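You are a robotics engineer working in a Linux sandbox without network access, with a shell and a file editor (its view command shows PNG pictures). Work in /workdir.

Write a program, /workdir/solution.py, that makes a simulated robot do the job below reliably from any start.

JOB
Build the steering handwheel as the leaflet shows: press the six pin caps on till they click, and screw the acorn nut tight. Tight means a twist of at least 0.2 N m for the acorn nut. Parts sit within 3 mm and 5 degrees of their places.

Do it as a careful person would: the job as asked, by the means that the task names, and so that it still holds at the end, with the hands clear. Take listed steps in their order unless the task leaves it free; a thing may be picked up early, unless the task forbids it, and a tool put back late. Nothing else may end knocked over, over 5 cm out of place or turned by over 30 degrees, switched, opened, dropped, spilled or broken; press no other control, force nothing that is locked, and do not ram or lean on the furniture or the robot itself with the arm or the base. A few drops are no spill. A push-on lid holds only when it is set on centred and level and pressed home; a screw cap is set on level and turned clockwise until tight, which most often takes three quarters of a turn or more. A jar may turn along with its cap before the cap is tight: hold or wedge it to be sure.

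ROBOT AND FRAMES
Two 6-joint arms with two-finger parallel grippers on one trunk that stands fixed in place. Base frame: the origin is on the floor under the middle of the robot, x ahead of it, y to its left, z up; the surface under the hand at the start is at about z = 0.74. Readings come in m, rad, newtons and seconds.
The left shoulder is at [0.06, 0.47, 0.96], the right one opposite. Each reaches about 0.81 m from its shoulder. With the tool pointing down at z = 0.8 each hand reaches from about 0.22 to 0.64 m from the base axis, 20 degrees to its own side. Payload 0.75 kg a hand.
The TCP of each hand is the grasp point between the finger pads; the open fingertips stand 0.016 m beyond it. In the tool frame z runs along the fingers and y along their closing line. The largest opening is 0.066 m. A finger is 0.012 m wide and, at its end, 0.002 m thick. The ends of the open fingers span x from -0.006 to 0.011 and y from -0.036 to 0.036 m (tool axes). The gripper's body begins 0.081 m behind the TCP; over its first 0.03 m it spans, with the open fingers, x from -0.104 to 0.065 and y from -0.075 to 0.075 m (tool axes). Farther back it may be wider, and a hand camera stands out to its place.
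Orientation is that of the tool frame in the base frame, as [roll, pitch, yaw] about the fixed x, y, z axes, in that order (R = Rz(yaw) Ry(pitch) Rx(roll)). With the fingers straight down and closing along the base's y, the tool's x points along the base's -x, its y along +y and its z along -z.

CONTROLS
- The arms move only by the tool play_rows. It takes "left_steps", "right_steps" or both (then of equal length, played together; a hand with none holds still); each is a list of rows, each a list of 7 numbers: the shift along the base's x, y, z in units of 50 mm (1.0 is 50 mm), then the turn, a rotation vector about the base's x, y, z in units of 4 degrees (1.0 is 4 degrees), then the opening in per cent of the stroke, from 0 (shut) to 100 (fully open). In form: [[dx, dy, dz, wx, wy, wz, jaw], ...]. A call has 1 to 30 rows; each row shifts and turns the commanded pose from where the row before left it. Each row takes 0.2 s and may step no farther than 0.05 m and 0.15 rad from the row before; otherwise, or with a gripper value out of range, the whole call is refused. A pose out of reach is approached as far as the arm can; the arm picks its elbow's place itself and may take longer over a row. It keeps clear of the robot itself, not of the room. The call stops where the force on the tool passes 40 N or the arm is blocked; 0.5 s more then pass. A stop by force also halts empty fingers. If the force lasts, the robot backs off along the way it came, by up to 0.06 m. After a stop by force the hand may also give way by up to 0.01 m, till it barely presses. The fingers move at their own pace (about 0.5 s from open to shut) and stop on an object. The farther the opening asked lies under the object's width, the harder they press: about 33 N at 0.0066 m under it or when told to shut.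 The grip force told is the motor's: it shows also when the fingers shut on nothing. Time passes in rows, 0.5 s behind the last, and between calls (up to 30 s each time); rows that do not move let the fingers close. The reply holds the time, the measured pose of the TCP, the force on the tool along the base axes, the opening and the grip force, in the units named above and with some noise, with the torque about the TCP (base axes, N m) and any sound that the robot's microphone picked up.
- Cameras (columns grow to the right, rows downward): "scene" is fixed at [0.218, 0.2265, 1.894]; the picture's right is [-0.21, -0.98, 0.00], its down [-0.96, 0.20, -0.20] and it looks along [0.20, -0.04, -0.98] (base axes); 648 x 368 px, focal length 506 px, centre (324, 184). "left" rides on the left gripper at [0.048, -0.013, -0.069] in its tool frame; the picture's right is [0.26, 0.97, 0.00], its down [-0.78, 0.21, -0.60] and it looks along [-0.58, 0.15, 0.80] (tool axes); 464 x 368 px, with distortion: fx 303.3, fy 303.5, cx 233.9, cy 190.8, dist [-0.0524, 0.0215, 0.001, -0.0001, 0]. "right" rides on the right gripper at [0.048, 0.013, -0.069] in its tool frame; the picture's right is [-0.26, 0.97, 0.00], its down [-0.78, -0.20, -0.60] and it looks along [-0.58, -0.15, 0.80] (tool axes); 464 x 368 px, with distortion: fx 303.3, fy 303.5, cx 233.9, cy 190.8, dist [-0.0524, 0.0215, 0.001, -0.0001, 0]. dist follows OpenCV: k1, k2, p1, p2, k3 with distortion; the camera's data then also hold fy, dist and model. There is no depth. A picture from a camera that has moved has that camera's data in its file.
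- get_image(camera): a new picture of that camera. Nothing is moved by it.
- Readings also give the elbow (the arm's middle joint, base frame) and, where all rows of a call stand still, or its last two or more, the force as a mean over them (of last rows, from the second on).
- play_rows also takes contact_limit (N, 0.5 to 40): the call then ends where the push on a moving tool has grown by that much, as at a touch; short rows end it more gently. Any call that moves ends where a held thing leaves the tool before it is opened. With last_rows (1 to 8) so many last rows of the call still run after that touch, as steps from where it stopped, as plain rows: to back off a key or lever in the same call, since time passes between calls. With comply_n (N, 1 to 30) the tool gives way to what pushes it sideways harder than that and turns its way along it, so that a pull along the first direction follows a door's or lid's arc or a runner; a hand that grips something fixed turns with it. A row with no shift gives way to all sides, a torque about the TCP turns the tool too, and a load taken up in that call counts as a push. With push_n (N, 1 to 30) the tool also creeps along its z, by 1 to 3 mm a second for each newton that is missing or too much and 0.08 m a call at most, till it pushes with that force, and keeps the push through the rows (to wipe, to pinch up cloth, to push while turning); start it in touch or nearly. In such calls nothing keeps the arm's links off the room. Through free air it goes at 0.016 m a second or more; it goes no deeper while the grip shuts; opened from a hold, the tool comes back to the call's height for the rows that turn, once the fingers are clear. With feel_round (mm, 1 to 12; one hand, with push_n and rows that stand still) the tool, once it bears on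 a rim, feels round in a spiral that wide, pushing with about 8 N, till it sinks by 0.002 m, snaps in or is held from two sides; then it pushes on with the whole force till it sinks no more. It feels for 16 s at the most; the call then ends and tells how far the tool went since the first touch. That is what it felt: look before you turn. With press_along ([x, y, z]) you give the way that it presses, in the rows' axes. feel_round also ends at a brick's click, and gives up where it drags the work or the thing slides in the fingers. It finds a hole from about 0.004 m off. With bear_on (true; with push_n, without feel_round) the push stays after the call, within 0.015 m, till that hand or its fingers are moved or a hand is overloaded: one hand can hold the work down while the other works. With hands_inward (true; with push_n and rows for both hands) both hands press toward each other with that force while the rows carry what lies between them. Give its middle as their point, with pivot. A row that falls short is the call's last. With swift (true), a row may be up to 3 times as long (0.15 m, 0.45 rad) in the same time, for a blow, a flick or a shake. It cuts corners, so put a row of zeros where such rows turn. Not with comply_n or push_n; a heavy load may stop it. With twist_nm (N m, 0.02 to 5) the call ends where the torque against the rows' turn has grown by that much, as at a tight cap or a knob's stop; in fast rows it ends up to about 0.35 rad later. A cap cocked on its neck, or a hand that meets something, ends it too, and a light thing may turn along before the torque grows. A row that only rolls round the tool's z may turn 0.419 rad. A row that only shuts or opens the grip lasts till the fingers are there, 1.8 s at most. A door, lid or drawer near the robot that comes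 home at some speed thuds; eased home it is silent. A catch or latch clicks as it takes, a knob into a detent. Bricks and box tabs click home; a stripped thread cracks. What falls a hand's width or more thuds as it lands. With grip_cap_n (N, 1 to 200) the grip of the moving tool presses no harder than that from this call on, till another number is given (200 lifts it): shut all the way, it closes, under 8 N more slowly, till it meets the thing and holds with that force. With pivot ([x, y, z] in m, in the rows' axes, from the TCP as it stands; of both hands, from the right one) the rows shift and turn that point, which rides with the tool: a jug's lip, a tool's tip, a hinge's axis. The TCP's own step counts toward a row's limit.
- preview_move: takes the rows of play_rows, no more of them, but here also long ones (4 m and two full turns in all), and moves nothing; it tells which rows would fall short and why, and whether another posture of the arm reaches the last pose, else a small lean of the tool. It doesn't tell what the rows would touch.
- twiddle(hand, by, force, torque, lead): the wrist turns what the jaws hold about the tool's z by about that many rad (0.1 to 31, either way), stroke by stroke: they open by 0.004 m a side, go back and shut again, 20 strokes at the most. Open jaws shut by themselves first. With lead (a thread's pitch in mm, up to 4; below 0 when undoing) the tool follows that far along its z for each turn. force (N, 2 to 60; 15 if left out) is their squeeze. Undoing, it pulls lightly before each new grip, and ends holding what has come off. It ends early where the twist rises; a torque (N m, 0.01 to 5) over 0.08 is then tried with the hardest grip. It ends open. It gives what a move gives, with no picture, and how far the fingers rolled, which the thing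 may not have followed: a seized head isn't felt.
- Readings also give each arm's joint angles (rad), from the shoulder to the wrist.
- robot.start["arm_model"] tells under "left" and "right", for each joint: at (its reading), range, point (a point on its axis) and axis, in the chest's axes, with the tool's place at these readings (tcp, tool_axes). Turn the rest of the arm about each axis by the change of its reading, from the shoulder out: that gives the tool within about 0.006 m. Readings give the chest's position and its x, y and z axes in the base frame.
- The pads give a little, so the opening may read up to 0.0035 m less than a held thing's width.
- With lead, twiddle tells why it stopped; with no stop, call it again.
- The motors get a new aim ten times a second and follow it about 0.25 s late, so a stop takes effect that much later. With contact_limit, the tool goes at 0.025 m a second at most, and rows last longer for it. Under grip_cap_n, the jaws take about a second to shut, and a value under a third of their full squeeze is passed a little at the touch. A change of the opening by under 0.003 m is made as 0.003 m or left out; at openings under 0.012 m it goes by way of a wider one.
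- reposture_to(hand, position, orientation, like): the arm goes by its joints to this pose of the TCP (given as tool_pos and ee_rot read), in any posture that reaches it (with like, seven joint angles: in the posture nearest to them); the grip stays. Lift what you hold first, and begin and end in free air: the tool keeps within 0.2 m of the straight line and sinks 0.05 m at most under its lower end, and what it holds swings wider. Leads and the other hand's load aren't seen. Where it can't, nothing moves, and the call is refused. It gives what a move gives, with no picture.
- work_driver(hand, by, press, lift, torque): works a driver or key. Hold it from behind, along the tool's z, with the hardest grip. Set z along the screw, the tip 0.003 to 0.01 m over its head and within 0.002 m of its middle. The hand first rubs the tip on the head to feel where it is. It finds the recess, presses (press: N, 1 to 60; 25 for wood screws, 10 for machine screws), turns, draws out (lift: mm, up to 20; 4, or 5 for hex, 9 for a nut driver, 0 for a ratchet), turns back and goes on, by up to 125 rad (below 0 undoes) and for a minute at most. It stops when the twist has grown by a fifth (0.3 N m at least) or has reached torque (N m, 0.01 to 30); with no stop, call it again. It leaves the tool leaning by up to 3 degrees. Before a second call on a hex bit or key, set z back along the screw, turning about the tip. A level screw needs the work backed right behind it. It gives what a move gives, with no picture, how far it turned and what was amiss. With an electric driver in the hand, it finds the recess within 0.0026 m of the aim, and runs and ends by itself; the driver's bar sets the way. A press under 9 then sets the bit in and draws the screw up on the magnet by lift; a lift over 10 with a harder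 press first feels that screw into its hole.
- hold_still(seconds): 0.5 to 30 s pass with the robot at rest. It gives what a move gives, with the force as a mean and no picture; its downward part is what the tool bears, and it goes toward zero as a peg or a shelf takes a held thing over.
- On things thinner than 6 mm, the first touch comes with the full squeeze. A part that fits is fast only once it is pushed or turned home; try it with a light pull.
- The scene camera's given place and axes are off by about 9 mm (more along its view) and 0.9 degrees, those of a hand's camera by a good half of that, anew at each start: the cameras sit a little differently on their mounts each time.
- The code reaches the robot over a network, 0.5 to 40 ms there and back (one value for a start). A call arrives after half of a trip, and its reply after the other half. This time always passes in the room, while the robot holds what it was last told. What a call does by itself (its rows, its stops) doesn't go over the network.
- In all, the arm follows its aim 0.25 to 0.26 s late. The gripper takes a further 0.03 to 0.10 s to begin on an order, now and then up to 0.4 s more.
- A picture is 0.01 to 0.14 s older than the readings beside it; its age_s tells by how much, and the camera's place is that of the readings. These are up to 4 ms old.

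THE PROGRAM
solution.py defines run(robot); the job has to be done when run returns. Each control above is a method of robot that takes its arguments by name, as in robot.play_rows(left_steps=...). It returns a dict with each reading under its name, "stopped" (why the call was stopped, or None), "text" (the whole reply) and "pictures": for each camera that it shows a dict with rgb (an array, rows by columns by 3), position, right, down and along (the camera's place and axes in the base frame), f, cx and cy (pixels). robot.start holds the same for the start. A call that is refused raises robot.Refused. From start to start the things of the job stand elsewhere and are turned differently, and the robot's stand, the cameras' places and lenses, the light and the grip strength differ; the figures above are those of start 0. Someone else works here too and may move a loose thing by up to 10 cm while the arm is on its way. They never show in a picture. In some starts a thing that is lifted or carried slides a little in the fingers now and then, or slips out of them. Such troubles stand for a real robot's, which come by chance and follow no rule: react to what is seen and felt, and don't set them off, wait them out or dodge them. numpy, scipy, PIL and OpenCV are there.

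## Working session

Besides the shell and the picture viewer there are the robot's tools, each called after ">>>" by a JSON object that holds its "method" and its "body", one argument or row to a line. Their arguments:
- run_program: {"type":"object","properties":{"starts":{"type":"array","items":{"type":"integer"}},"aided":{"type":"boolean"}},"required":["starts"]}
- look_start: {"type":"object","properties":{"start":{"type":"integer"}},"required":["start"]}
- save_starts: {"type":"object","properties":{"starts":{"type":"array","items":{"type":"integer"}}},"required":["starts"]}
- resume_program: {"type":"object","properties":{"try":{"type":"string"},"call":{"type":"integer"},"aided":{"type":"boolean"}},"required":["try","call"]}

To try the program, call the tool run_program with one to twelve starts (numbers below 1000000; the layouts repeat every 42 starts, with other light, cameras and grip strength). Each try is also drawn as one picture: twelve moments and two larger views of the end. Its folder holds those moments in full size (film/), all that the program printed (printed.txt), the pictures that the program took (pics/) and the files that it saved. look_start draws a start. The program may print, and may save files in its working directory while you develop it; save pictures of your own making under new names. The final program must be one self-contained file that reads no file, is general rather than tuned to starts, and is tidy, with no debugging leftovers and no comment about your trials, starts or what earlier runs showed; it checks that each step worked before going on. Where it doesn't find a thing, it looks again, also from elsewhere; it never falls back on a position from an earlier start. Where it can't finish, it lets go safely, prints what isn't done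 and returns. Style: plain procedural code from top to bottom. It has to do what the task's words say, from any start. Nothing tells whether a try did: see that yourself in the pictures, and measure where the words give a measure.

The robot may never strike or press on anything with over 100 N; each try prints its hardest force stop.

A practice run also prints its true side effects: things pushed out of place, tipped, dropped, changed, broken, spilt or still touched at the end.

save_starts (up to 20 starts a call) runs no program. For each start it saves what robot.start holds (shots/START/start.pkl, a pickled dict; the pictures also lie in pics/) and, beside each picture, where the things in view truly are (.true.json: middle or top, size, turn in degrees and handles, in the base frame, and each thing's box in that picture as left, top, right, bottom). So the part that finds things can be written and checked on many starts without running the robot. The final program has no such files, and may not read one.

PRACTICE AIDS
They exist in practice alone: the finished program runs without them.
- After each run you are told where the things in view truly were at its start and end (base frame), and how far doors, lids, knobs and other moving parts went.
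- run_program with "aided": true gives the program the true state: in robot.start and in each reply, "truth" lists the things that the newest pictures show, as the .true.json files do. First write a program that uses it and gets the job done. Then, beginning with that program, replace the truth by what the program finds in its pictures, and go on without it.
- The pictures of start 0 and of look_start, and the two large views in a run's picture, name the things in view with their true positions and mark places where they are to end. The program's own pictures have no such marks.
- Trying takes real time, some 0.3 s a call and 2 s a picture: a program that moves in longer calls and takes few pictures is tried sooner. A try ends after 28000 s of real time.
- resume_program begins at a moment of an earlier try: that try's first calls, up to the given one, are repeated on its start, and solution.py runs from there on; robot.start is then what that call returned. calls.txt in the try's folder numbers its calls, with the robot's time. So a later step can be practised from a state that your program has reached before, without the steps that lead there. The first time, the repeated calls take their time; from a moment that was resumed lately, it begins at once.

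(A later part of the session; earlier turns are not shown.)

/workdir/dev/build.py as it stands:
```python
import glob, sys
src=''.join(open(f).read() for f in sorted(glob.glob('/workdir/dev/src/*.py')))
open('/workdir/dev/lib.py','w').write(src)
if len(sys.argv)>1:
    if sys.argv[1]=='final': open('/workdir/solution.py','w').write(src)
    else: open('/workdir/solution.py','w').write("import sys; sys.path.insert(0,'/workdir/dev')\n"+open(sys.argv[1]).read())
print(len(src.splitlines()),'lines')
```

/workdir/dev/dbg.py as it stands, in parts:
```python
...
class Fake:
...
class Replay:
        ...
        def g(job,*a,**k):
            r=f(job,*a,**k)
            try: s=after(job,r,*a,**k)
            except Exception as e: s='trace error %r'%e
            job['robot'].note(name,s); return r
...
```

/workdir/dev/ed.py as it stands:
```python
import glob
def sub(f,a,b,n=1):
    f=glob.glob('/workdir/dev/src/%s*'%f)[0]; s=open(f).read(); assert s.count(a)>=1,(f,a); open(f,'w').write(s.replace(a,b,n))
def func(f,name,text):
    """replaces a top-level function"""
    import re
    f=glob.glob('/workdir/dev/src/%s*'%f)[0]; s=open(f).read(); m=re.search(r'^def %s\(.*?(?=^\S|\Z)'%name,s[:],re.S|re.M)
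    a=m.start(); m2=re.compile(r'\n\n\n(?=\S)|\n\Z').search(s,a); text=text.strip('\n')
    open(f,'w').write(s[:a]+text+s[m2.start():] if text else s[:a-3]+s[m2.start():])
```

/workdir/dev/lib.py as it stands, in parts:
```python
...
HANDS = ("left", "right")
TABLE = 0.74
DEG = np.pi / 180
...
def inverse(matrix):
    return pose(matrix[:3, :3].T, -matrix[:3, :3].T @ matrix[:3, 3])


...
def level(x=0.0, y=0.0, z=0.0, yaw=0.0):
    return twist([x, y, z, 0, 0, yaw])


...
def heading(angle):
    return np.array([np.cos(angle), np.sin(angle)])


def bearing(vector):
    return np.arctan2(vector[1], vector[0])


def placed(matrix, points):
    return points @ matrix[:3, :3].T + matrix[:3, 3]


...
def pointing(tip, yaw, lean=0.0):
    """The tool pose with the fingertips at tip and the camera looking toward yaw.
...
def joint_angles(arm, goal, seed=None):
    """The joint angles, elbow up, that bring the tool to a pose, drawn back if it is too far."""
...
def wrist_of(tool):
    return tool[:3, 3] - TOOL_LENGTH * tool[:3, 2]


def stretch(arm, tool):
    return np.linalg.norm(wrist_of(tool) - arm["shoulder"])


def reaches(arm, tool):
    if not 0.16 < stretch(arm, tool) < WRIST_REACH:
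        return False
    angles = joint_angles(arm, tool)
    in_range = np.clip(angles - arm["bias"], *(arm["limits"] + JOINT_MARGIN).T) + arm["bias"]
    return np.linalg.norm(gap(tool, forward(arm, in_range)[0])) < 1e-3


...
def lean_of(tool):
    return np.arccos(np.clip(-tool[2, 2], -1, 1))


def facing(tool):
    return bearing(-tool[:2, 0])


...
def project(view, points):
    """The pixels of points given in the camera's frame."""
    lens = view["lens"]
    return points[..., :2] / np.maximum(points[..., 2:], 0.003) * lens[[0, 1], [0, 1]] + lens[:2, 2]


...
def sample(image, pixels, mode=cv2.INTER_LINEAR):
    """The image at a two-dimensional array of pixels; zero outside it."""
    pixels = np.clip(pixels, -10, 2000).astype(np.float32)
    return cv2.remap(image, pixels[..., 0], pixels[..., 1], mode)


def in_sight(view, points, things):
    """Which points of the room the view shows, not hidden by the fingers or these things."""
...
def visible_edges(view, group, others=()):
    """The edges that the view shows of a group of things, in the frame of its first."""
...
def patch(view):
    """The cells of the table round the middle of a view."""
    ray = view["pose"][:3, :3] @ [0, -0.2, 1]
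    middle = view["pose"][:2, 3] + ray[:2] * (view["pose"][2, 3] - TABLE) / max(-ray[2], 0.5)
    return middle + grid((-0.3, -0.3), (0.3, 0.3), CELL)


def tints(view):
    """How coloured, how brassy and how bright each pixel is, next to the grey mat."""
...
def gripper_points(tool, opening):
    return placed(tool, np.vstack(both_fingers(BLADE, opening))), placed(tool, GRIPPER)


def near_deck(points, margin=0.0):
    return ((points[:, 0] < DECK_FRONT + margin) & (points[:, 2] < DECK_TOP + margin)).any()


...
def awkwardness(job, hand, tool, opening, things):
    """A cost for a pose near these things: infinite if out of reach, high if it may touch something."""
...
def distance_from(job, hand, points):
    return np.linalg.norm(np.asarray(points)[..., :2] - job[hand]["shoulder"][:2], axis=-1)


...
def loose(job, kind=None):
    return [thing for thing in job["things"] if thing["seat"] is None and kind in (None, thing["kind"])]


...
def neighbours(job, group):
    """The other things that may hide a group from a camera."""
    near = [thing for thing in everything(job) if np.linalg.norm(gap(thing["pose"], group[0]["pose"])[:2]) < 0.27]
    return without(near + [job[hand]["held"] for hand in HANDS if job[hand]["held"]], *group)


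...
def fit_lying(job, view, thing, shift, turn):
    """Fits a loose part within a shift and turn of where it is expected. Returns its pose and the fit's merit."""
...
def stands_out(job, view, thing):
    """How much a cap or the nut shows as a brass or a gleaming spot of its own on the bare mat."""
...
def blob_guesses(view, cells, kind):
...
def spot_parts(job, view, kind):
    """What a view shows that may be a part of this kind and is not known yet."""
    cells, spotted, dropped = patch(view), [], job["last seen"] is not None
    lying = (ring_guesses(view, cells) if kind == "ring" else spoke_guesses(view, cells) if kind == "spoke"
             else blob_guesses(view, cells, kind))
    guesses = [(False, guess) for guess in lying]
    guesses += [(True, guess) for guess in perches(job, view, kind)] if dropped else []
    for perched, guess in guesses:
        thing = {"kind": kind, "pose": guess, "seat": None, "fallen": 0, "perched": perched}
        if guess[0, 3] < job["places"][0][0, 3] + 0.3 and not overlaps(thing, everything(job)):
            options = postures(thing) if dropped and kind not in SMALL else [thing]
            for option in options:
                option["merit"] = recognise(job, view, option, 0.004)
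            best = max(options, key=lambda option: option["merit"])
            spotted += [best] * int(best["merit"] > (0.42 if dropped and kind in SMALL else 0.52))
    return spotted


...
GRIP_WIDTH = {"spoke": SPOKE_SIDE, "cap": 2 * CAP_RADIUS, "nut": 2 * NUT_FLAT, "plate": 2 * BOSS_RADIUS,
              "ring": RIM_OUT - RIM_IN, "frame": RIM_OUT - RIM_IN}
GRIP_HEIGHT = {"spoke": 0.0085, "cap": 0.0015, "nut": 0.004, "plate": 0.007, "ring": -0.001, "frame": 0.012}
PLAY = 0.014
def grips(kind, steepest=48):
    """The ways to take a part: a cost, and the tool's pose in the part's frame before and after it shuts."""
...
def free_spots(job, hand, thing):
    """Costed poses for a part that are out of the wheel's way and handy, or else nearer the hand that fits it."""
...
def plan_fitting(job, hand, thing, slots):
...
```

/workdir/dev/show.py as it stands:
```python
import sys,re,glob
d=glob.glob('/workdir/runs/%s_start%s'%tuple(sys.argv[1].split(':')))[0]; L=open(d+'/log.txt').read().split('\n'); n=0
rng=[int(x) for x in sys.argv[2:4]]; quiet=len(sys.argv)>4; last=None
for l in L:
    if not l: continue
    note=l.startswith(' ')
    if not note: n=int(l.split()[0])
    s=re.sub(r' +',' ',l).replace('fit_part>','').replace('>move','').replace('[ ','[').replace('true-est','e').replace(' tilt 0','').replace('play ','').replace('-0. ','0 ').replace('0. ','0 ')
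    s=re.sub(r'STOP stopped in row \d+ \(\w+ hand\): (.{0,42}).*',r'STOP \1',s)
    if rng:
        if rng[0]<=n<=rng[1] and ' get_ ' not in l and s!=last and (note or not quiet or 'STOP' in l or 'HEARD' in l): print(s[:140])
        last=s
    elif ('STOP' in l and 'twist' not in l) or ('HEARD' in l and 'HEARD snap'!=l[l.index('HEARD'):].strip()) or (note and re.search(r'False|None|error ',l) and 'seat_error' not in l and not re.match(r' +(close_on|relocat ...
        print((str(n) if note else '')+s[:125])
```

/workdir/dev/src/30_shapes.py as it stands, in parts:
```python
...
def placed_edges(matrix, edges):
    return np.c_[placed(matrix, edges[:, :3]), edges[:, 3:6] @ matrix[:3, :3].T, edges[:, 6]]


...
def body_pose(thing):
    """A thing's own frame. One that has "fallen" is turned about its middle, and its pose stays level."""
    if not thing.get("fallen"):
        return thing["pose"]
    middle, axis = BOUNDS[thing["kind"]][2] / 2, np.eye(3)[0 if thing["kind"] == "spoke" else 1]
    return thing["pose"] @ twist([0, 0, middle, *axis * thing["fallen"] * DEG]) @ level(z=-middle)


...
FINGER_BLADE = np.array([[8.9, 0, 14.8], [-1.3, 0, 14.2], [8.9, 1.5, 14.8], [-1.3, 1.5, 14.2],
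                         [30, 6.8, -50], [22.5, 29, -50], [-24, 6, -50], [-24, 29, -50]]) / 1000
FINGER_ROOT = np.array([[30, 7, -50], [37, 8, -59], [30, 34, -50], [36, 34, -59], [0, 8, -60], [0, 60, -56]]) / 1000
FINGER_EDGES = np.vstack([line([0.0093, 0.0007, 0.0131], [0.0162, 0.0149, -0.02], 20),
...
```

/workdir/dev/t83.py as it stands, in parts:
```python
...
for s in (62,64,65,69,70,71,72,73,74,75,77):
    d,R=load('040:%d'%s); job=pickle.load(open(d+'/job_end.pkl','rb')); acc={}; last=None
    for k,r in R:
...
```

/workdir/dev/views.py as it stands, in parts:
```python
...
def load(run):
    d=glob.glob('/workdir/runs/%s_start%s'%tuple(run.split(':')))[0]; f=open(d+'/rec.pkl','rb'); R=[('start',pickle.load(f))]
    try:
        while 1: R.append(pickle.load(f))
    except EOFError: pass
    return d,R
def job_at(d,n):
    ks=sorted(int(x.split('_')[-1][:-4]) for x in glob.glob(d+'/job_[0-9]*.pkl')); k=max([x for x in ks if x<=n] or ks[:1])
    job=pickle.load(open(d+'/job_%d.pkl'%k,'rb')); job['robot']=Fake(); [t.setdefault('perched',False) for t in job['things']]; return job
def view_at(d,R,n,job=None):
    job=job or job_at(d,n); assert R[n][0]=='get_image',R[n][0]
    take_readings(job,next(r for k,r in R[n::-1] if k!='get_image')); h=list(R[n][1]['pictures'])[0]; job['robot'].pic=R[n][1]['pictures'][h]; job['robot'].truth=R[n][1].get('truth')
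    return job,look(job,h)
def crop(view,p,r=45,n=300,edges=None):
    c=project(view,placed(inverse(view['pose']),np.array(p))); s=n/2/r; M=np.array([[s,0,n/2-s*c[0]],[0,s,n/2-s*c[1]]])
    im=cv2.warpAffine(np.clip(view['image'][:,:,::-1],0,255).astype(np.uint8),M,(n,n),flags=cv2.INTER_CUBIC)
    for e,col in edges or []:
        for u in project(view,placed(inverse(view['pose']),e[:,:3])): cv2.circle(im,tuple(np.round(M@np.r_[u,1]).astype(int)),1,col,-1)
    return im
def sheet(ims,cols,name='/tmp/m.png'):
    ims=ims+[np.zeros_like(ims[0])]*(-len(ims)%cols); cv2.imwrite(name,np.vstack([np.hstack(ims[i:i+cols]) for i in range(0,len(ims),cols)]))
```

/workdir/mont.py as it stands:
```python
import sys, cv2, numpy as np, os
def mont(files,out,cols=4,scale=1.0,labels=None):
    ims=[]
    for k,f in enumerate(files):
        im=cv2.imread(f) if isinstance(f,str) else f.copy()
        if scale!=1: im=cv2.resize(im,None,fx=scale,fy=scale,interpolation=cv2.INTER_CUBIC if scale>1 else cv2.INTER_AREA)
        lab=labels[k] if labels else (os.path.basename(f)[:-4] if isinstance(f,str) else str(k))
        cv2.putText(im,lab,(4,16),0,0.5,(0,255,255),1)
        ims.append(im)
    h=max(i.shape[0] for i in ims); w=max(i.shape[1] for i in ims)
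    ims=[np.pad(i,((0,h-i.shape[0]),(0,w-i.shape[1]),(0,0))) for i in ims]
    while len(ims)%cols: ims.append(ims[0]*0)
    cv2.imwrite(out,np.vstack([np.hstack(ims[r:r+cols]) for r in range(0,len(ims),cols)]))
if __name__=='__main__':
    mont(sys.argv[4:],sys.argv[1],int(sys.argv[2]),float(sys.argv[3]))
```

```bash
cd /workdir/dev && python - <<'E'
from ed import *
sub('30','[30, 6.8, -50], [22.5','[28, 6.8, -50], [22.5')
sub('30','[[30, 7, -50], [37, 8, -59], [30, 34, -50], [36, 34, -59], [0, 8, -60], [0, 60, -56]]','[[28, 7, -49], [36, 10, -57], [30, 34, -49], [36, 34, -59], [0, 8, -60], [0, 60, -56]]')
E
python build.py; cat dry.sh; cat dry.py | head -70; python - <<'E'
from dbg import *
import glob
job=pickle.load(open('/workdir/runs/040_start77/job_707.pkl','rb'))
print(job['edges'],job['left']['shoulder'],np.degrees(job['left']['limits']).round())
for t in loose(job,'cap'):
    print(t['pose'][:2,3].round(3),[round(float(distance_from(job,h,t['pose'][:3,3])),3) for h in HANDS],[plan_fitting(job,h,t,range(6))['cost'] for h in HANDS])
t=min(loose(job,'cap'),key=lambda t:t['pose'][0,3]); arm=job['left']
for cost,ap,grip in grips('cap'):
    tool=t['pose']@ap; f,b=gripper_points(tool,.03)
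    if round(np.degrees(lean_of(tool))) in (0,20,30): print(round(np.degrees(lean_of(tool))),round(np.degrees(facing(tool))),'stretch %.3f'%stretch(arm,tool),reaches(arm,tool),near_deck(np.vstack([f,b])),'wx %.3f'%wrist_of(tool)[0],np.degrees(joint_angles(arm,tool)).round())
print(len(free_spots(job,'left',t)))
E
```

```text
2132 lines
export OMP_NUM_THREADS=1 OPENBLAS_NUM_THREADS=1; cd /workdir/dev; python build.py
A=("$@"); n=$(( (${#A[@]}+1)/2 ))
(python t32.py ${A[@]:0:$n} > /tmp/a.txt 2>&1 &  python t32.py ${A[@]:$n} > /tmp/b.txt 2>&1; wait); cat /tmp/a.txt /tmp/b.txt | sed 's/ ~[rl]/~/g; s/ R\([a-z]\)/ \1/g; s/ L\([a-z]\)/ \U\1/g' | cut -c1-170
(np.float64(0.21061490100337274), np.float64(-0.6139992085636329), np.float64(0.5531694204613409)) [0.06 0.47 0.96] [[-175.  175.]
 [-104.   70.]
 [   2.  178.]
 [ -75.   75.]
 [   8.  126.]
 [-175.  175.]]
[0.52 0.13] [0.574, 0.76] [np.float64(0.6655881278224638), inf]
[0.28 0.41] [0.224, 0.907] [np.float64(0.7932713991193735), inf]
[0.26 0.27] [0.281, 0.766] [np.float64(0.6812165148411571), inf]
[0.22 0.45] [0.16, 0.933] [inf, inf]
[0.44 0.14] [0.503, 0.719] [np.float64(0.5539016124635587), inf]
[0.3  0.15] [0.401, 0.664] [np.float64(0.5445762162228625), inf]
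0 80 stretch 0.160 False True wx 0.219 [  6.   7. 161.   0.  12.  86.]
20 80 stretch 0.172 True True wx 0.207 [ 31.  12. 158. -48.  25. 158.]
30 80 stretch 0.189 False True wx 0.201 [ 41.  17. 155. -49.  34. 168.]
0 110 stretch 0.158 False True wx 0.217 [  6.   7. 161.   0.  12. 116.]
20 110 stretch 0.202 True True wx 0.242 [ 25.  14. 152. -28.  31. 161.]
30 110 stretch 0.228 False True wx 0.254 [ 31.  19. 147. -28.  41. 167.]
0 140 stretch 0.157 False True wx 0.216 [  7.   7. 161.   0.  12. 147.]
20 140 stretch 0.222 False True wx 0.271 [ 17.  15. 148. -13.  36. 169.]
30 140 stretch 0.254 False False wx 0.297 [ 20.  21. 142. -14.  46. 172.]
0 170 stretch 0.156 False True wx 0.215 [  7.   7. 161.   0.  11. 178.]
20 170 stretch 0.229 False False wx 0.286 [  8.  16. 147.  -1.  37. 179.]
30 170 stretch 0.264 False False wx 0.320 [  8.  22. 140.  -1.  48. 179.]
0 -160 stretch 0.157 False True wx 0.215 [   8.    7.  161.   -0.   12. -152.]
20 -160 stretch 0.224 False False wx 0.283 [  -1.   15.  148.   11.   36. -171.]
30 -160 stretch 0.257 False False wx 0.315 [  -3.   21.  141.   11.   47. -173.]
0 -130 stretch 0.158 False True wx 0.216 [   9.    7.  161.   -0.   12. -121.]
20 -130 stretch 0.206 True True wx 0.263 [  -9.   14.  152.   25.   32. -162.]
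30 -130 stretch 0.233 False True wx 0.284 [ -14.   20.  146.   26.   42. -168.]
0 -100 stretch 0.160 False True wx 0.218 [  9.   7. 161.  -0.  12. -91.]
20 -100 stretch 0.177 True True wx 0.230 [ -15.   12.  157.   44.   26. -158.]
30 -100 stretch 0.195 True True wx 0.236 [ -24.   18.  154.   45.   36. -168.]
0 -70 stretch 0.162 False True wx 0.220 [  9.   8. 160.  -0.  12. -61.]
20 -70 stretch 0.142 False True wx 0.195 [ -18.   10.  164.   77.   20. -164.]
30 -70 stretch 0.147 False True wx 0.183 [ -31.   16.  163.   78.   30. -179.]
0 -40 stretch 0.163 False True wx 0.221 [  8.   8. 160.  -0.  12. -32.]
20 -40 stretch 0.109 False True wx 0.166 [ -12.   10.  170.  128.   20. -180.]
30 -40 stretch 0.096 False True wx 0.140 [ -29.   19.  173.  127.   36. -199.]
0 -10 stretch 0.164 False True wx 0.222 [  7.   8. 160.   0.  12.  -2.]
20 -10 stretch 0.092 False True wx 0.151 [  6.  10. 174.  -4. -23.  -1.]
30 -10 stretch 0.064 False True wx 0.118 [  3.  26. 179.  -4. -55.  -3.]
0 20 stretch 0.163 False True wx 0.222 [  7.   8. 160.   0.  12.  27.]
20 20 stretch 0.105 False True wx 0.154 [  25.   10.  171. -136.   21.  182.]
30 20 stretch 0.089 False True wx 0.123 [  42.   20.  174. -135.   38.  200.]
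0 50 stretch 0.162 False True wx 0.221 [  6.   8. 160.   0.  12.  56.]
20 50 stretch 0.137 False True wx 0.175 [ 33.  10. 165. -84.  20. 166.]
30 50 stretch 0.139 False True wx 0.153 [ 47.  16. 165. -85.  30. 182.]
96cat: dry.py: No such file or directory
```

```bash
cd /workdir/dev && python - <<'E'
from dbg import *
job=pickle.load(open('/workdir/runs/040_start77/job_707.pkl','rb')); arm=job['left']
def count(kind,x,y,step,leans):
    n=0; P=level(x,y,TABLE,bearing(np.array([x,y])-arm['shoulder'][:2]))
    for yaw in np.arange(0,360,step)*DEG:
        for lean in leans:
            s=0.004*np.sin(lean*DEG); tool=P@pointing(np.r_[s*heading(yaw),GRIP_HEIGHT[kind]+abs(s)],yaw,lean*DEG)
            n+=awkwardness(job,'left',tool,GRIP_WIDTH[kind]+PLAY,[])<np.inf
    return n
for step,leans in ((30,(0,10,20,30,38,44,48)),(10,(0,5,10,15,20,25,30,38,44,48))):
    print(step)
    for x in (.21,.215,.22,.225,.23,.24):
        print(x,[count('cap',x,y,step,leans) for y in (0,.2,.3,.35,.4,.43,.45,.47,.5,.55)])
E
for f in /workdir/shots/*/pics/000_scene.true.json; do python - $f <<'E'
import json,sys
t=json.load(open(sys.argv[1])); t=t if isinstance(t,list) else t.get('things',t)
print(*[(sys.argv[1].split('/')[3],x['name'][-3:],x['centre'][:2]) for x in t if x['name'] in('pin cap','acorn nut') and x['centre'][0]<.245],end='')
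E
done
```

```text
30
0.21 [np.int64(8), np.int64(11), np.int64(5), np.int64(2), 0, 0, 0, 0, 0, np.int64(1)]
0.215 [np.int64(10), np.int64(11), np.int64(7), np.int64(4), np.int64(2), 0, 0, 0, 0, np.int64(1)]
0.22 [np.int64(12), np.int64(14), np.int64(10), np.int64(4), np.int64(2), np.int64(2), 0, 0, np.int64(1), np.int64(3)]
0.225 [np.int64(15), np.int64(15), np.int64(10), np.int64(9), np.int64(4), np.int64(2), np.int64(1), 0, np.int64(1), np.int64(3)]
0.23 [np.int64(17), np.int64(16), np.int64(13), np.int64(10), np.int64(5), np.int64(3), np.int64(3), np.int64(2), np.int64(2), np.int64(5)]
0.24 [np.int64(22), np.int64(21), np.int64(19), np.int64(18), np.int64(12), np.int64(12), np.int64(11), np.int64(11), np.int64(10), np.int64(11)]
10
0.21 [np.int64(31), np.int64(34), np.int64(24), np.int64(14), np.int64(3), 0, 0, 0, 0, np.int64(1)]
0.215 [np.int64(42), np.int64(44), np.int64(34), np.int64(19), np.int64(7), np.int64(1), 0, 0, 0, np.int64(5)]
0.22 [np.int64(51), np.int64(54), np.int64(42), np.int64(26), np.int64(14), np.int64(7), np.int64(1), 0, np.int64(1), np.int64(10)]
0.225 [np.int64(60), np.int64(63), np.int64(50), np.int64(39), np.int64(22), np.int64(12), np.int64(7), np.int64(3), np.int64(4), np.int64(16)]
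0.23 [np.int64(75), np.int64(70), np.int64(58), np.int64(45), np.int64(29), np.int64(17), np.int64(13), np.int64(14), np.int64(14), np.int64(24)]
0.24 [np.int64(100), np.int64(96), np.int64(83), np.int64(71), np.int64(59), np.int64(55), np.int64(53), np.int64(51), np.int64(52), np.int64(55)]
('11', 'cap', [0.238, 0.306])('16', 'cap', [0.225, 0.107])('19', 'cap', [0.24, -0.086])('25', 'cap', [0.231, 0.153])('35', 'cap', [0.224, 0.449])
```

```bash
cd /workdir/dev && python show.py 040:76 0 280 q | grep -v "^ *$" | cut -c1-130 | head -30; cat > t84.py <<'E'
from views import *
run=sys.argv[1]; P=np.array([float(sys.argv[2]),float(sys.argv[3]),.753])
d,R=load(run); fs=sorted(glob.glob(d+'/job_[0-9]*.pkl'))
job=pickle.load(open(d+'/job_end.pkl','rb')); job['robot']=Fake(); ims=[]
job['things']=[t for t in job['things'] if t['kind']!='nut' and t['seat'] is None and np.linalg.norm(t['pose'][:2,3]-P[:2])>.03]; job['frame']['pose']=job['places'][0]; job['last seen']=None
for n,(k,r) in enumerate(R[:int(sys.argv[4])]):
    if k!='get_image' or 'scene' in r['pictures']: continue
    job,v=view_at(d,R,n,job)
    if not in_sight(v,P[None],[])[0] or n<45: continue
    gs=[g for g in blob_guesses(v,patch(v),'nut') if np.linalg.norm(g[:2,3]-P[:2])<.02]
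    t={'kind':'nut','pose':gs[0] if gs else level(*P[:2],TABLE),'seat':None,'fallen':0,'perched':False}
    t['pose'],m=fit_lying(job,v,t,.004,20*DEG); so=stands_out(job,v,t)
    txt='%d g%d m%.2f s%.2f'%(n,len(gs),m,so); print(txt,(t['pose'][:2,3]-P[:2])*1e3)
    e=placed_edges(t['pose'],visible_edges(v,[t])); im=crop(v,P,40,230,[(e,(0,255,0))][:0]); cv2.putText(im,txt,(2,222),0,.5,(0,255,255)); ims.append(im)
sheet(ims[:24],6)
E
python t84.py 040:76 .301 .086 280
```

```text
 calibrate_arms True
 confirm nut False q0.87 e [2 0 0] yaw 0
 confirm nut False q0.87 e [-403 -350 0] yaw 7
 confirm nut False q0.87 e [2 -1 0] yaw -0
 confirm nut False q0.88 e [1 -6 0] yaw -2
 confirm nut False q0.63 e [-481 592 0] yaw 3
 confirm nut False q0.63 e [-476 -358 0] yaw -10
 confirm nut False q0.61 e [-459 591 0] yaw 7
 confirm nut False q0.91 e [1 0 0] yaw 4
 confirm nut False q0.72 e [-441 -45 0] yaw -7
 confirm nut False q0.60 e [-445 583 0] yaw -8
 confirm nut False q0.60 e [-401 -351 0] yaw 7
 search False
 survey False
62 g1 m0.78 s0.75 [-1.5   0.32]
90 g1 m0.87 s0.65 [-1.64  0.93]
93 g1 m0.79 s0.73 [-1.42  1.11]
95 g1 m0.84 s0.69 [-1.97  1.28]
118 g1 m0.69 s0.93 [-1.17  1.57]
124 g1 m0.87 s0.58 [-1.77  0.94]
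126 g1 m0.77 s0.71 [-1.57  1.23]
128 g1 m0.84 s0.79 [-1.9   1.37]
130 g1 m0.88 s0.75 [-2.41  0.76]
135 g1 m0.83 s0.94 [-0.61  5.64]
138 g1 m0.86 s0.67 [-1.6   0.93]
140 g1 m0.78 s0.73 [-1.46  1.19]
142 g1 m0.84 s0.77 [-1.74  1.39]
147 g0 m0.90 s0.89 [-1.95  7.56]
208 g1 m0.86 s0.67 [-1.22  0.1 ]
216 g1 m0.90 s0.58 [-1.7   1.16]
218 g1 m0.77 s0.76 [-1.5   1.26]
220 g1 m0.84 s0.79 [-1.93  1.29]
```

View /tmp/m.png

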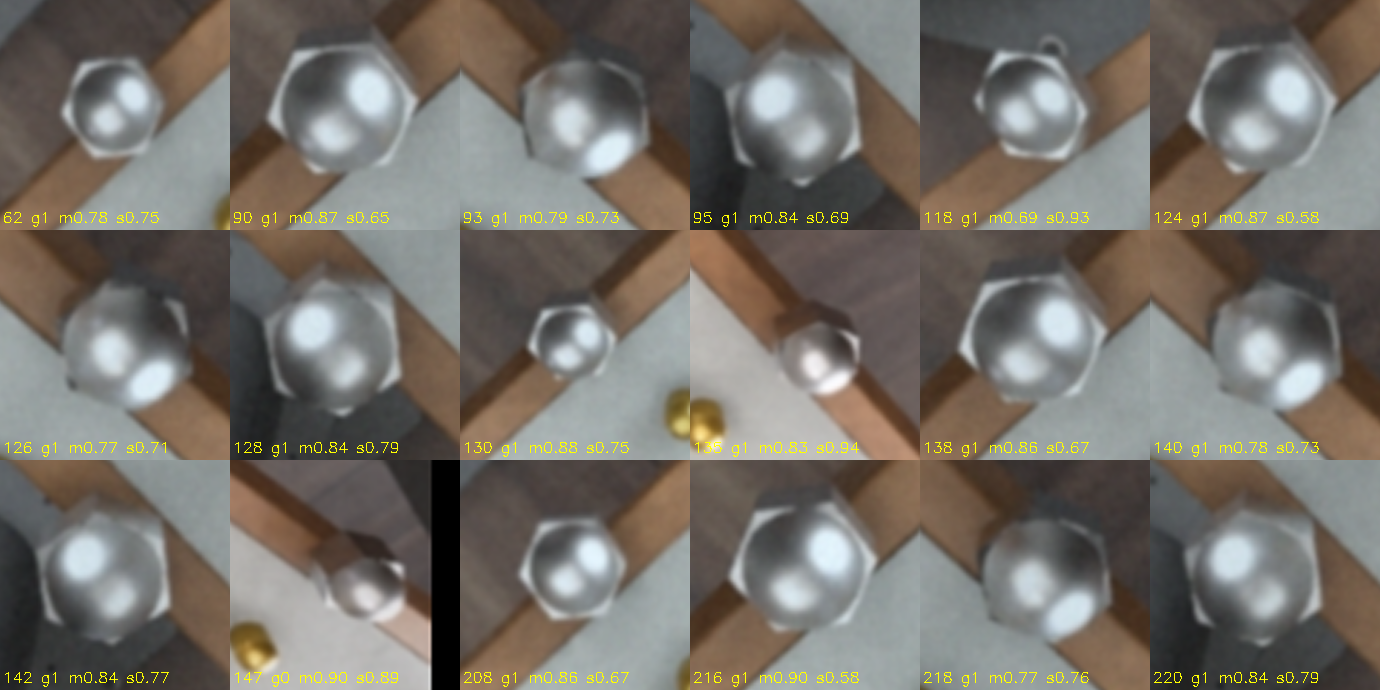

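```bash
cd /workdir/dev && cat > t85.py <<'E'
from views import *
import re
def parts(job,view,thing):
    eye, (_, radius, height) = view["pose"][:3, 3], BOUNDS[thing["kind"]]
    sight = placed(body_pose(thing), np.array([0, 0, height / 2])) - eye
    side = np.r_[heading(bearing(sight) + np.pi / 2), 0]
    circle = heading(np.arange(36) * 10 * DEG).T @ [side, np.cross(sight / np.linalg.norm(sight), side)]
    rays = sight + radius * np.array([0.3, 0.65, 1.6, 2.1])[:, None, None] * circle
    behind = eye + rays * (TABLE - eye[2]) / np.minimum(rays[..., 2:], -0.01)
    bare = in_sight(view, behind.reshape(-1, 3), neighbours(job, [thing])).reshape(4, -1)
    coloured, _, light = sample(tints(view), project(view, placed(inverse(view["pose"]), behind))).transpose(2, 0, 1)
    smooth = bare & (np.abs(light - np.roll(light, 1, 1)) < 0.1); plain=smooth&(coloured<.4)
    own = coloured > 0.4 if thing["kind"] == "cap" else (coloured < 0.4) * min(1.0, np.ptp(light[:2]) / 0.6) / 1.4
    return (bare*own)[:2].mean(),plain[2:].sum()/max(bare[2:].sum(),24),smooth[2:].sum()/max(bare[2:].sum(),24)
for run in sys.argv[1:]:
    d,R=load(run); L=open(d+'/log.txt').read().split('\n'); job=pickle.load(open(d+'/job_end.pkl','rb')); job['robot']=Fake()
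    job['things']=[]; job['frame']['pose']=job['places'][0]; job['last seen']=None; ns=[]
    for l in L:
        if l.startswith('     survey'): break
        if ' get_ ' in l and 'confirm' in l: ns.append(int(l.split()[0]))
        m=re.match(r' +confirm (\w+) (\w+).*true-est \[(.*)\]',l)
        if l.startswith('     confirm'):
            if m and m[1] in SMALL and ns:
                e=np.array(m[3].split(),float); out=[]; t=None
                for n in ns:
                    job,v=view_at(d,R,n,job)
                    if t is None:
                        o=placed(v['tool'],np.array([.048,0,-.069])); a=v['tool'][:3,:3]@[-.5,0,.866]; p=o+a*(TABLE+.01-o[2])/a[2]
                        t={'kind':m[1],'pose':level(*p[:2],TABLE),'seat':None,'fallen':0,'perched':False}; t['pose'],_=fit_lying(job,v,t,.006,20*DEG)
                    t['pose'],q=fit_lying(job,v,t,.0015,20*DEG); out.append('q%.2f o%.2f p%.2f s%.2f'%(q,*parts(job,v,t)))
                if m[1]=='nut' or np.linalg.norm(e)>12 or m[2]=='False': print(run[4:],m[1],m[2][0],'REAL' if np.linalg.norm(e)<12 else 'fake',t['pose'][:2,3].round(2),' | '.join(out))
            ns=[]
E
(python t85.py 040:62 040:64 040:65 040:69 040:70 040:71 034:54 034:56 > /tmp/a.txt 2>&1 & python t85.py 040:72 040:73 040:74 040:75 040:76 040:77 034:57 034:52 > /tmp/b.txt 2>&1; wait); cat /tmp/a.txt /tmp/b.txt
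```

```text
62 nut F REAL [ 0.27 -0.08] q0.78 o0.71 p0.46 s0.58 | q0.75 o0.71 p0.47 s0.60 | q0.88 o0.71 p0.51 s0.75
62 nut F fake [ 0.66 -0.01] q0.28 o0.53 p0.68 s0.69
62 nut F REAL [ 0.27 -0.08] q0.76 o0.71 p0.51 s0.61 | q0.78 o0.71 p0.56 s0.61 | q0.89 o0.71 p0.50 s0.69
62 nut T REAL [ 0.27 -0.08] q0.77 o0.71 p0.46 s0.57 | q0.77 o0.71 p0.51 s0.57 | q0.88 o0.71 p0.54 s0.75
64 nut T REAL [0.45 0.19] q0.85 o0.71 p1.00 s1.00
65 nut T REAL [0.36 0.5 ] q0.45 o0.71 p0.97 s0.97
69 nut T REAL [0.42 0.11] q0.50 o0.71 p1.00 s1.00
70 nut T REAL [0.33 0.01] q0.87 o0.71 p0.58 s0.83
71 nut T REAL [ 0.3  -0.02] q0.37 o0.71 p1.00 s1.00
54 nut T REAL [ 0.63 -0.12] q0.44 o0.53 p0.93 s0.93
56 nut T REAL [ 0.37 -0.15] q0.79 o0.71 p0.99 s0.99
72 nut T REAL [0.31 0.06] q0.87 o0.71 p0.88 s0.88
73 nut T REAL [ 0.31 -0.12] q0.64 o0.71 p0.89 s0.89 | q0.63 o0.71 p0.76 s0.83 | q0.79 o0.71 p0.94 s0.94
74 nut T REAL [0.37 0.08] q0.85 o0.71 p0.88 s0.88
75 nut T REAL [0.33 0.01] q0.81 o0.71 p0.97 s0.97
76 nut F REAL [0.3  0.09] q0.87 o0.71 p0.46 s0.74 | q0.78 o0.71 p0.51 s0.68 | q0.84 o0.71 p0.49 s0.60
76 nut F fake [0.69 0.43] q0.44 o0.28 p0.82 s0.82
76 nut F REAL [0.3  0.09] q0.86 o0.71 p0.40 s0.67 | q0.74 o0.71 p0.50 s0.69 | q0.80 o0.71 p0.56 s0.65
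76 nut F REAL [0.3  0.09] q0.86 o0.71 p0.47 s0.72 | q0.80 o0.71 p0.50 s0.71 | q0.84 o0.71 p0.56 s0.72
76 nut F fake [ 0.73 -0.5 ] q0.45 o0.57 p0.82 s0.82
76 nut F REAL [0.3  0.09] q0.90 o0.71 p0.40 s0.71 | q0.74 o0.70 p0.56 s0.75 | q0.84 o0.71 p0.54 s0.68
76 nut F fake [0.69 0.16] q0.08 o0.33 p0.76 s0.76
76 nut F fake [ 0.73 -0.5 ] q0.45 o0.46 p0.81 s0.81
76 nut F fake [0.67 0.43] q0.38 o0.71 p0.86 s0.86
77 cap F fake [0.66 0.23] q0.56 o0.17 p0.31 s0.49
77 cap F fake [0.4  0.36] q0.65 o1.00 p0.50 s0.78 | q0.49 o1.00 p0.53 s0.71 | q0.38 o1.00 p0.42 s0.62
77 nut T REAL [0.29 0.32] q0.89 o0.71 p0.88 s0.88
57 nut T REAL [0.34 0.2 ] q0.85 o0.71 p1.00 s1.00
52 nut T REAL [0.38 0.08] q0.80 o0.71 p1.00 s1.00
```

```bash
cd /workdir/dev && for s in 62 64 65 69 70 71 72 73 74 75; do echo "== $s"; python show.py 040:$s | grep -v "fit_part\|fasten nut\|screw_down F" | head -14 | cut -c1-120; done; cat t70.py
```

```text
== 62
96 confirm nut False q0.87 e [-1 1 0] yaw 0
98 confirm nut False q0.87 e [-406 -77 0] yaw -18
181 confirm nut False q0.90 e [-1 -1 0] yaw -1
634 thread_on False
== 64
143 track cap False #367 q0.21 n17 d[-4.4 10.8 0 0 0 0 ] e [-15 -67 0] yaw -0
489 611s r thread_on>carry>travel p[549 -305 791] F[0 0 -2] w0.0 STOP the held thing left the tool; the commande
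489 thread_on False
550 track_wheel False #573 q0.39 n55 d[0 0.3 0.2 0 0 0.2] e [-20 34 -1] yaw 17
553 shift_wheel False
== 65
504 thread_on False
== 69
== 70
284 424s r thread_on>carry>travel p[323 -337 796] F[-1 0 -2] w0.0 STOP the held thing left the tool; the commande
284 thread_on False
== 71
== 72
898 press_home False
898 fasten cap False
998 tighten False
== 73
478 thread_on False
624 thread_on False
802 track_held False #474 q0.00 n0 d[0 0 0 0 0 0.] e [-11 -2 1] yaw -0 tilt 1
802 thread_on False
833 track_held False #485 q0.00 n0 d[0 0 0 0 0 0.] e [-10 -2 1] yaw -0
833 thread_on False
882 track_held False #549 q0.00 n0 d[0 0 0 0 0 0.] e [-10 -2 1] yaw -0 tilt 1
882 thread_on False
916 track_held False #625 q0.00 n0 d[0 0 0 0 0 0.] e [-10 -2 1] yaw 0 tilt 1
916 thread_on False
949 track_held False #637 q0.00 n0 d[0 0 0 0 0 0.] e [-10 -2 0] yaw -0
949 thread_on False
1000 track_held False #700 q0.00 n0 d[0 0 0 0 0 0.] e [-10 -2 1] yaw -0
1000 thread_on False
== 74
123 track cap False #317 q0.00 n0 d[0 0 0 0 0 0.] e [16 -52 0] yaw -0
1009 tighten False
1047 tighten False
1084 tighten False
== 75
1098 tighten False
from dbg import *
import glob,re
for d in sorted(glob.glob('/workdir/runs/0[23]*_start*')):
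    if not os.path.exists(d+'/rec.pkl') or not os.path.exists(d+'/log.txt'): continue
    L=[l for l in open(d+'/log.txt') if not l.startswith(' ')]
    if not L or not L[0].startswith('1 '): continue
    ev=[(int(l.split()[0]),l) for l in L if 'left the tool' in l]
    if len(L)<300: continue
    print(d[-11:],len(L),end=' ')
    if not ev: print(); continue
    f=open(d+'/rec.pkl','rb'); pickle.load(f); T={}
    for n in range(1,min(len(L),ev[-1][0]+14)+1):
        name,r=pickle.load(f)
        if r.get('truth') and name=='get_image': T[n]=r['truth']
    for n,l in ev:
        p=np.array([int(x) for x in re.search(r'p\[(.*?)\]',l).group(1).split()])/1e3
        before={}
        for k in sorted(T):
            if k<n:
                for t in T[k]: before[t['name'],tuple(np.round(t['centre'],2))]=1
        new={}
        for k in sorted(T):
            if n<k<n+14:
                for t in T[k]:
                    if (t['name'],tuple(np.round(t['centre'],2))) not in before and t['name'] in KIND and np.linalg.norm(np.array(t['centre'][:2])-p[:2])<.2: new[t['name']]=(t['centre'],t['tilt'])
        print('\n    ',n,l.split()[4][:20],p,new,end='')
    print()
```

```bash
cd /workdir/dev && python show.py 040:75 300 560 q | grep -v "track\|descend\|close_on\|make_room" | cut -c1-110 | head -50; echo; python show.py 040:73 455 480 | cut -c1-120;  echo; python show.py 040:65 485 505 q| cut -c1-120;  echo; python show.py 040:62 612 635 q| cut -c1-120
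```

```text
 best_stroke right share 1.00 of [11. 12. 0 0 0 8.]
 shift_wheel True
 pick spoke right True cost 0.9 lean 0
 thread_on True
 seat_error spoke [0.2 0.6 -0.1 1.7 -0.1 0.3] #428 q0.94 n162 d[0.2 0.6 -0.1 1.7 -0.1 0.3]
 on_seat True
 fit_part spoke True
 MARK 362 spoke [0]
 best_stroke left share 0.75 of [0 0 0 0 0 125.]
 best_stroke left share 1.00 of [20 6. 0 0 0 37.]
 shift_wheel True
 fit_part spoke False
 MARK 395 spoke [0]
 best_stroke right share 1.00 of [10 -2. 0 0 0 15.]
 shift_wheel True
 pick spoke right True cost 1.0 lean 0
 thread_on True
 seat_error spoke [0 -0.1 1. 0 -0.5 -0.1] #445 q0.91 n157 d[0 -0.1 1. 0 -0.5 -0.1]
 on_seat True
 fit_part spoke True
 MARK 446 spoke [1, 3, 5]
 shift_wheel True
 pick spoke right True cost 1.0 lean 0
 thread_on True
 seat_error spoke [0.2 0.5 0.1 0.3 -0.2 0.5] #453 q0.96 n164 d[0.2 0.5 0.1 0.3 -0.2 0.5]
 on_seat True
 fit_part spoke True
 MARK 479 spoke [3, 5]
 best_stroke left share 1.00 of [-4. 2. 0 0 0 50.]
 shift_wheel True
 fit_part spoke False
 MARK 496 spoke [3, 5]
 shift_wheel True
 pick spoke right True cost 0.2 lean 0
 confirm spoke True q0.96 e [8 4 0] yaw 1
 relocate True
 fit_part spoke False
 MARK 521 spoke [3, 5]
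 best_stroke left share 1.00 of [9. 1. 0 0 0 25.]
 shift_wheel True
 pick spoke right True cost 1.1 lean 0

455 582s r descend p[269 -122 814] F[0 -2 0] w17.3
456 583s r descend p[269 -121 812] F[0 -1 1] w17.3
 descend [1.1 1.3 0.7 0.1] F1
 track_held True #393 q0.95 n79 d[0 0 0 0 0 -0.] e [-11 -3 0] yaw 0 tilt 1
 track_wheel True #394 q0.84 n72 d[-0.1 0.3 0 0 0 0.1] e [-10 -3 2] yaw 0
458 584s r descend p[270 -120 808] F[0 0 0] w17.3
459 585s r descend p[269 -122 804] F[0 1 1] w17.3
460 585s r descend p[268 -122 801] F[0 0 1] w17.3
 descend [0.9 0.6 0.1 -0.3] F1
461 586s r descend p[268 -123 799] F[1 1 2] w17.3
462 587s r descend p[268 -122 797] F[1 1 0] w17.3
463 588s r descend p[267 -123 795] F[0 0 1] w17.3
 descend [-0.4 -1. -0.7 0.1] F1
464 588s r descend p[268 -122 784] F[0 0 0] w17.3
465 589s r descend p[268 -122 780] F[0 -1 7] w17.3
466 590s r descend p[268 -122 780] F[-2 -4 12] w17.3
 descend [0.4 -0.5 5.4 0 ] F12
467 591s r thread_on p[266 -126 825] F[0 1 -2] w17.3
 track_held True #395 q0.98 n81 d[0 0 0 0 -0.1 0 ] e [-11 -3 0] yaw -0 tilt 1
 track_wheel True #396 q0.87 n74 d[-0.2 -0.5 -0.4 0 0 0.3] e [-9 -3 2] yaw 1
469 593s r thread_on p[266 -124 820] F[-1 -2 1] w17.3
470 593s r descend p[266 -123 815] F[-1 -2 0] w17.3
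471 594s r descend p[267 -122 813] F[-1 -1 1] w17.3
472 595s r descend p[267 -122 812] F[-1 -2 0] w17.3
 descend [0.7 1. 0.6 -0.1] F-0
 track_held True #397 q0.95 n79 d[0 0 0 0 0 -0.] e [-11 -3 0] yaw -0 tilt 1
 track_wheel True #398 q0.85 n69 d[0 -0.2 -0.1 0 0 0 ] e [-9 -3 2] yaw 1
474 596s r descend p[268 -120 807] F[0 0 1] w17.3
475 597s r descend p[266 -120 804] F[0 1 1] w17.3
476 597s r descend p[265 -122 802] F[0 0 0] w17.3
 descend [-0.5 0.4 0.9 -0.2] F0
477 598s r descend p[266 -122 802] F[-1 -2 11] w17.3
 descend [-0.1 0.9 6.8 -0.5] F11
478 599s r thread_on p[264 -126 824] F[1 0 -1] w17.3
 thread_on False
479 600s r put_down>carry>travel p[265 -124 834] F[0 0 -2] w17.3
480 606s r put_down>carry>travel p[435 -556 799] F[-2 0 0] w17.3

 descend [0.3 0 7. -0.2] F18
 track_held True #447 q0.97 n140 d[0 0 -0.1 -0.1 0.1 0 ] e [-4 -5 -1] yaw -1
 track_wheel True #448 q0.88 n384 d[-4.7 1. 0.8 0 0.1 -0.4] e [-5 -4 -1] yaw -0
 descend [0.7 0.5 -1. -0.1] F-0
 track_held True #449 q0.90 n131 d[0 0 0 -0.1 0 0 ] e [-4 -4 -2] yaw -0 tilt 1
 track_wheel True #450 q0.88 n386 d[-0.1 0 -0.5 0 0.2 -0.2] e [-5 -3 0] yaw -0
 descend [-0.2 0.6 0 0 ] F1
 descend [-0.9 -0.4 -0.3 -0.1] F1
 descend [0.2 -0.3 6.5 -0.2] F15
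 thread_on False

 descend [0.2 -0.1 -0.4 -0.2] F0
 track_held True #578 q0.88 n128 d[0 0 0 0 0.1 0 ] e [-2 -3 0] yaw -0
 track_wheel True #579 q0.82 n310 d[0.1 -0.2 0 0 0 0 ] e [-2 -2 0] yaw 0
 descend [-0.8 -0.9 -1.6 0 ] F1
 descend [-0.7 -0.9 4. 0 ] F6
 track_held True #580 q0.95 n139 d[0 0 0 -0.1 -0.2 -0.1] e [-2 -2 0] yaw 0 tilt 1
 track_wheel True #581 q0.79 n387 d[0 0.1 0 0 0 0 ] e [-2 -2 0] yaw 1
 descend [1.1 0.3 0.7 -0.2] F-0
 track_held True #582 q0.89 n130 d[0 0 0 -0.1 0.1 0 ] e [-2 -3 0] yaw -0 tilt 1
 track_wheel True #583 q0.81 n307 d[0.2 0 0.2 0 -0.1 0.1] e [-2 -2 0] yaw 0
 descend [-0.4 0.3 -0.1 -0.1] F0
 descend [0.2 -0.1 -0.4 -0.1] F0
 descend [0.1 -0.2 4.3 -0.1] F16
 thread_on False
```

```bash
cd /workdir/dev && cat > t86.py <<'E'
import glob,re,sys,collections
for d in sorted(sum((glob.glob('/workdir/runs/%s_start*'%r) for r in sys.argv[1:]),[])):
    L=open(d+'/log.txt').read().split('\n'); out=[]; kind=None; cur=[]; tries=[]; on=False
    for l in L:
        if 'MARK' in l: kind=l.split()[2]
        if 'get_' in l and 'thread_on' in l: on=True
        if not on: continue
        if l.startswith('     track_held'):
            if len(cur)>=3 or (cur and cur[-1]=='x'): tries.append(cur); cur=[]
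        m=re.match(r' +descend \[(.*)\] F(\S+)',l)
        if m: cur.append([float(x) for x in m[1].split()])
        if l.startswith('     thread_on'):
            tries.append(cur); ok='True' in l
            if len(tries)>1 or not ok: out.append(kind[0]+':'+','.join(('tip' if len(t)==3 else 'deep%.0f'%t[-1][2] if len(t)==4 else '-') for t in (tries[:-1] if ok else tries))+('' if ok else '!'))
            cur=[]; tries=[]; on=False
    print(d[-11:],' '.join(out))
E
python t86.py 034 040
```

```text
034_start52 s:tip
034_start54 
034_start56 r:tip
034_start57 s:tip s:tip c:tip,tip,tip
040_start62 s:deep4,deep4,tip,deep4!
040_start64 s:tip
040_start65 s:deep6,tip,deep7,deep6! n:tip
040_start69 c:tip,deep4,deep4 p:tip
040_start70 s:tip c:deep4 n:tip
040_start71 c:tip
040_start72 c:tip
040_start73 s:deep4,deep5,deep5,tip! s:deep6,deep5,deep6,deep5! c:-! c:-! c:-! c:-! c:-! c:-! c:-! c:-! c:-!
040_start74 
040_start75 
040_start76 
040_start77 r:tip
```

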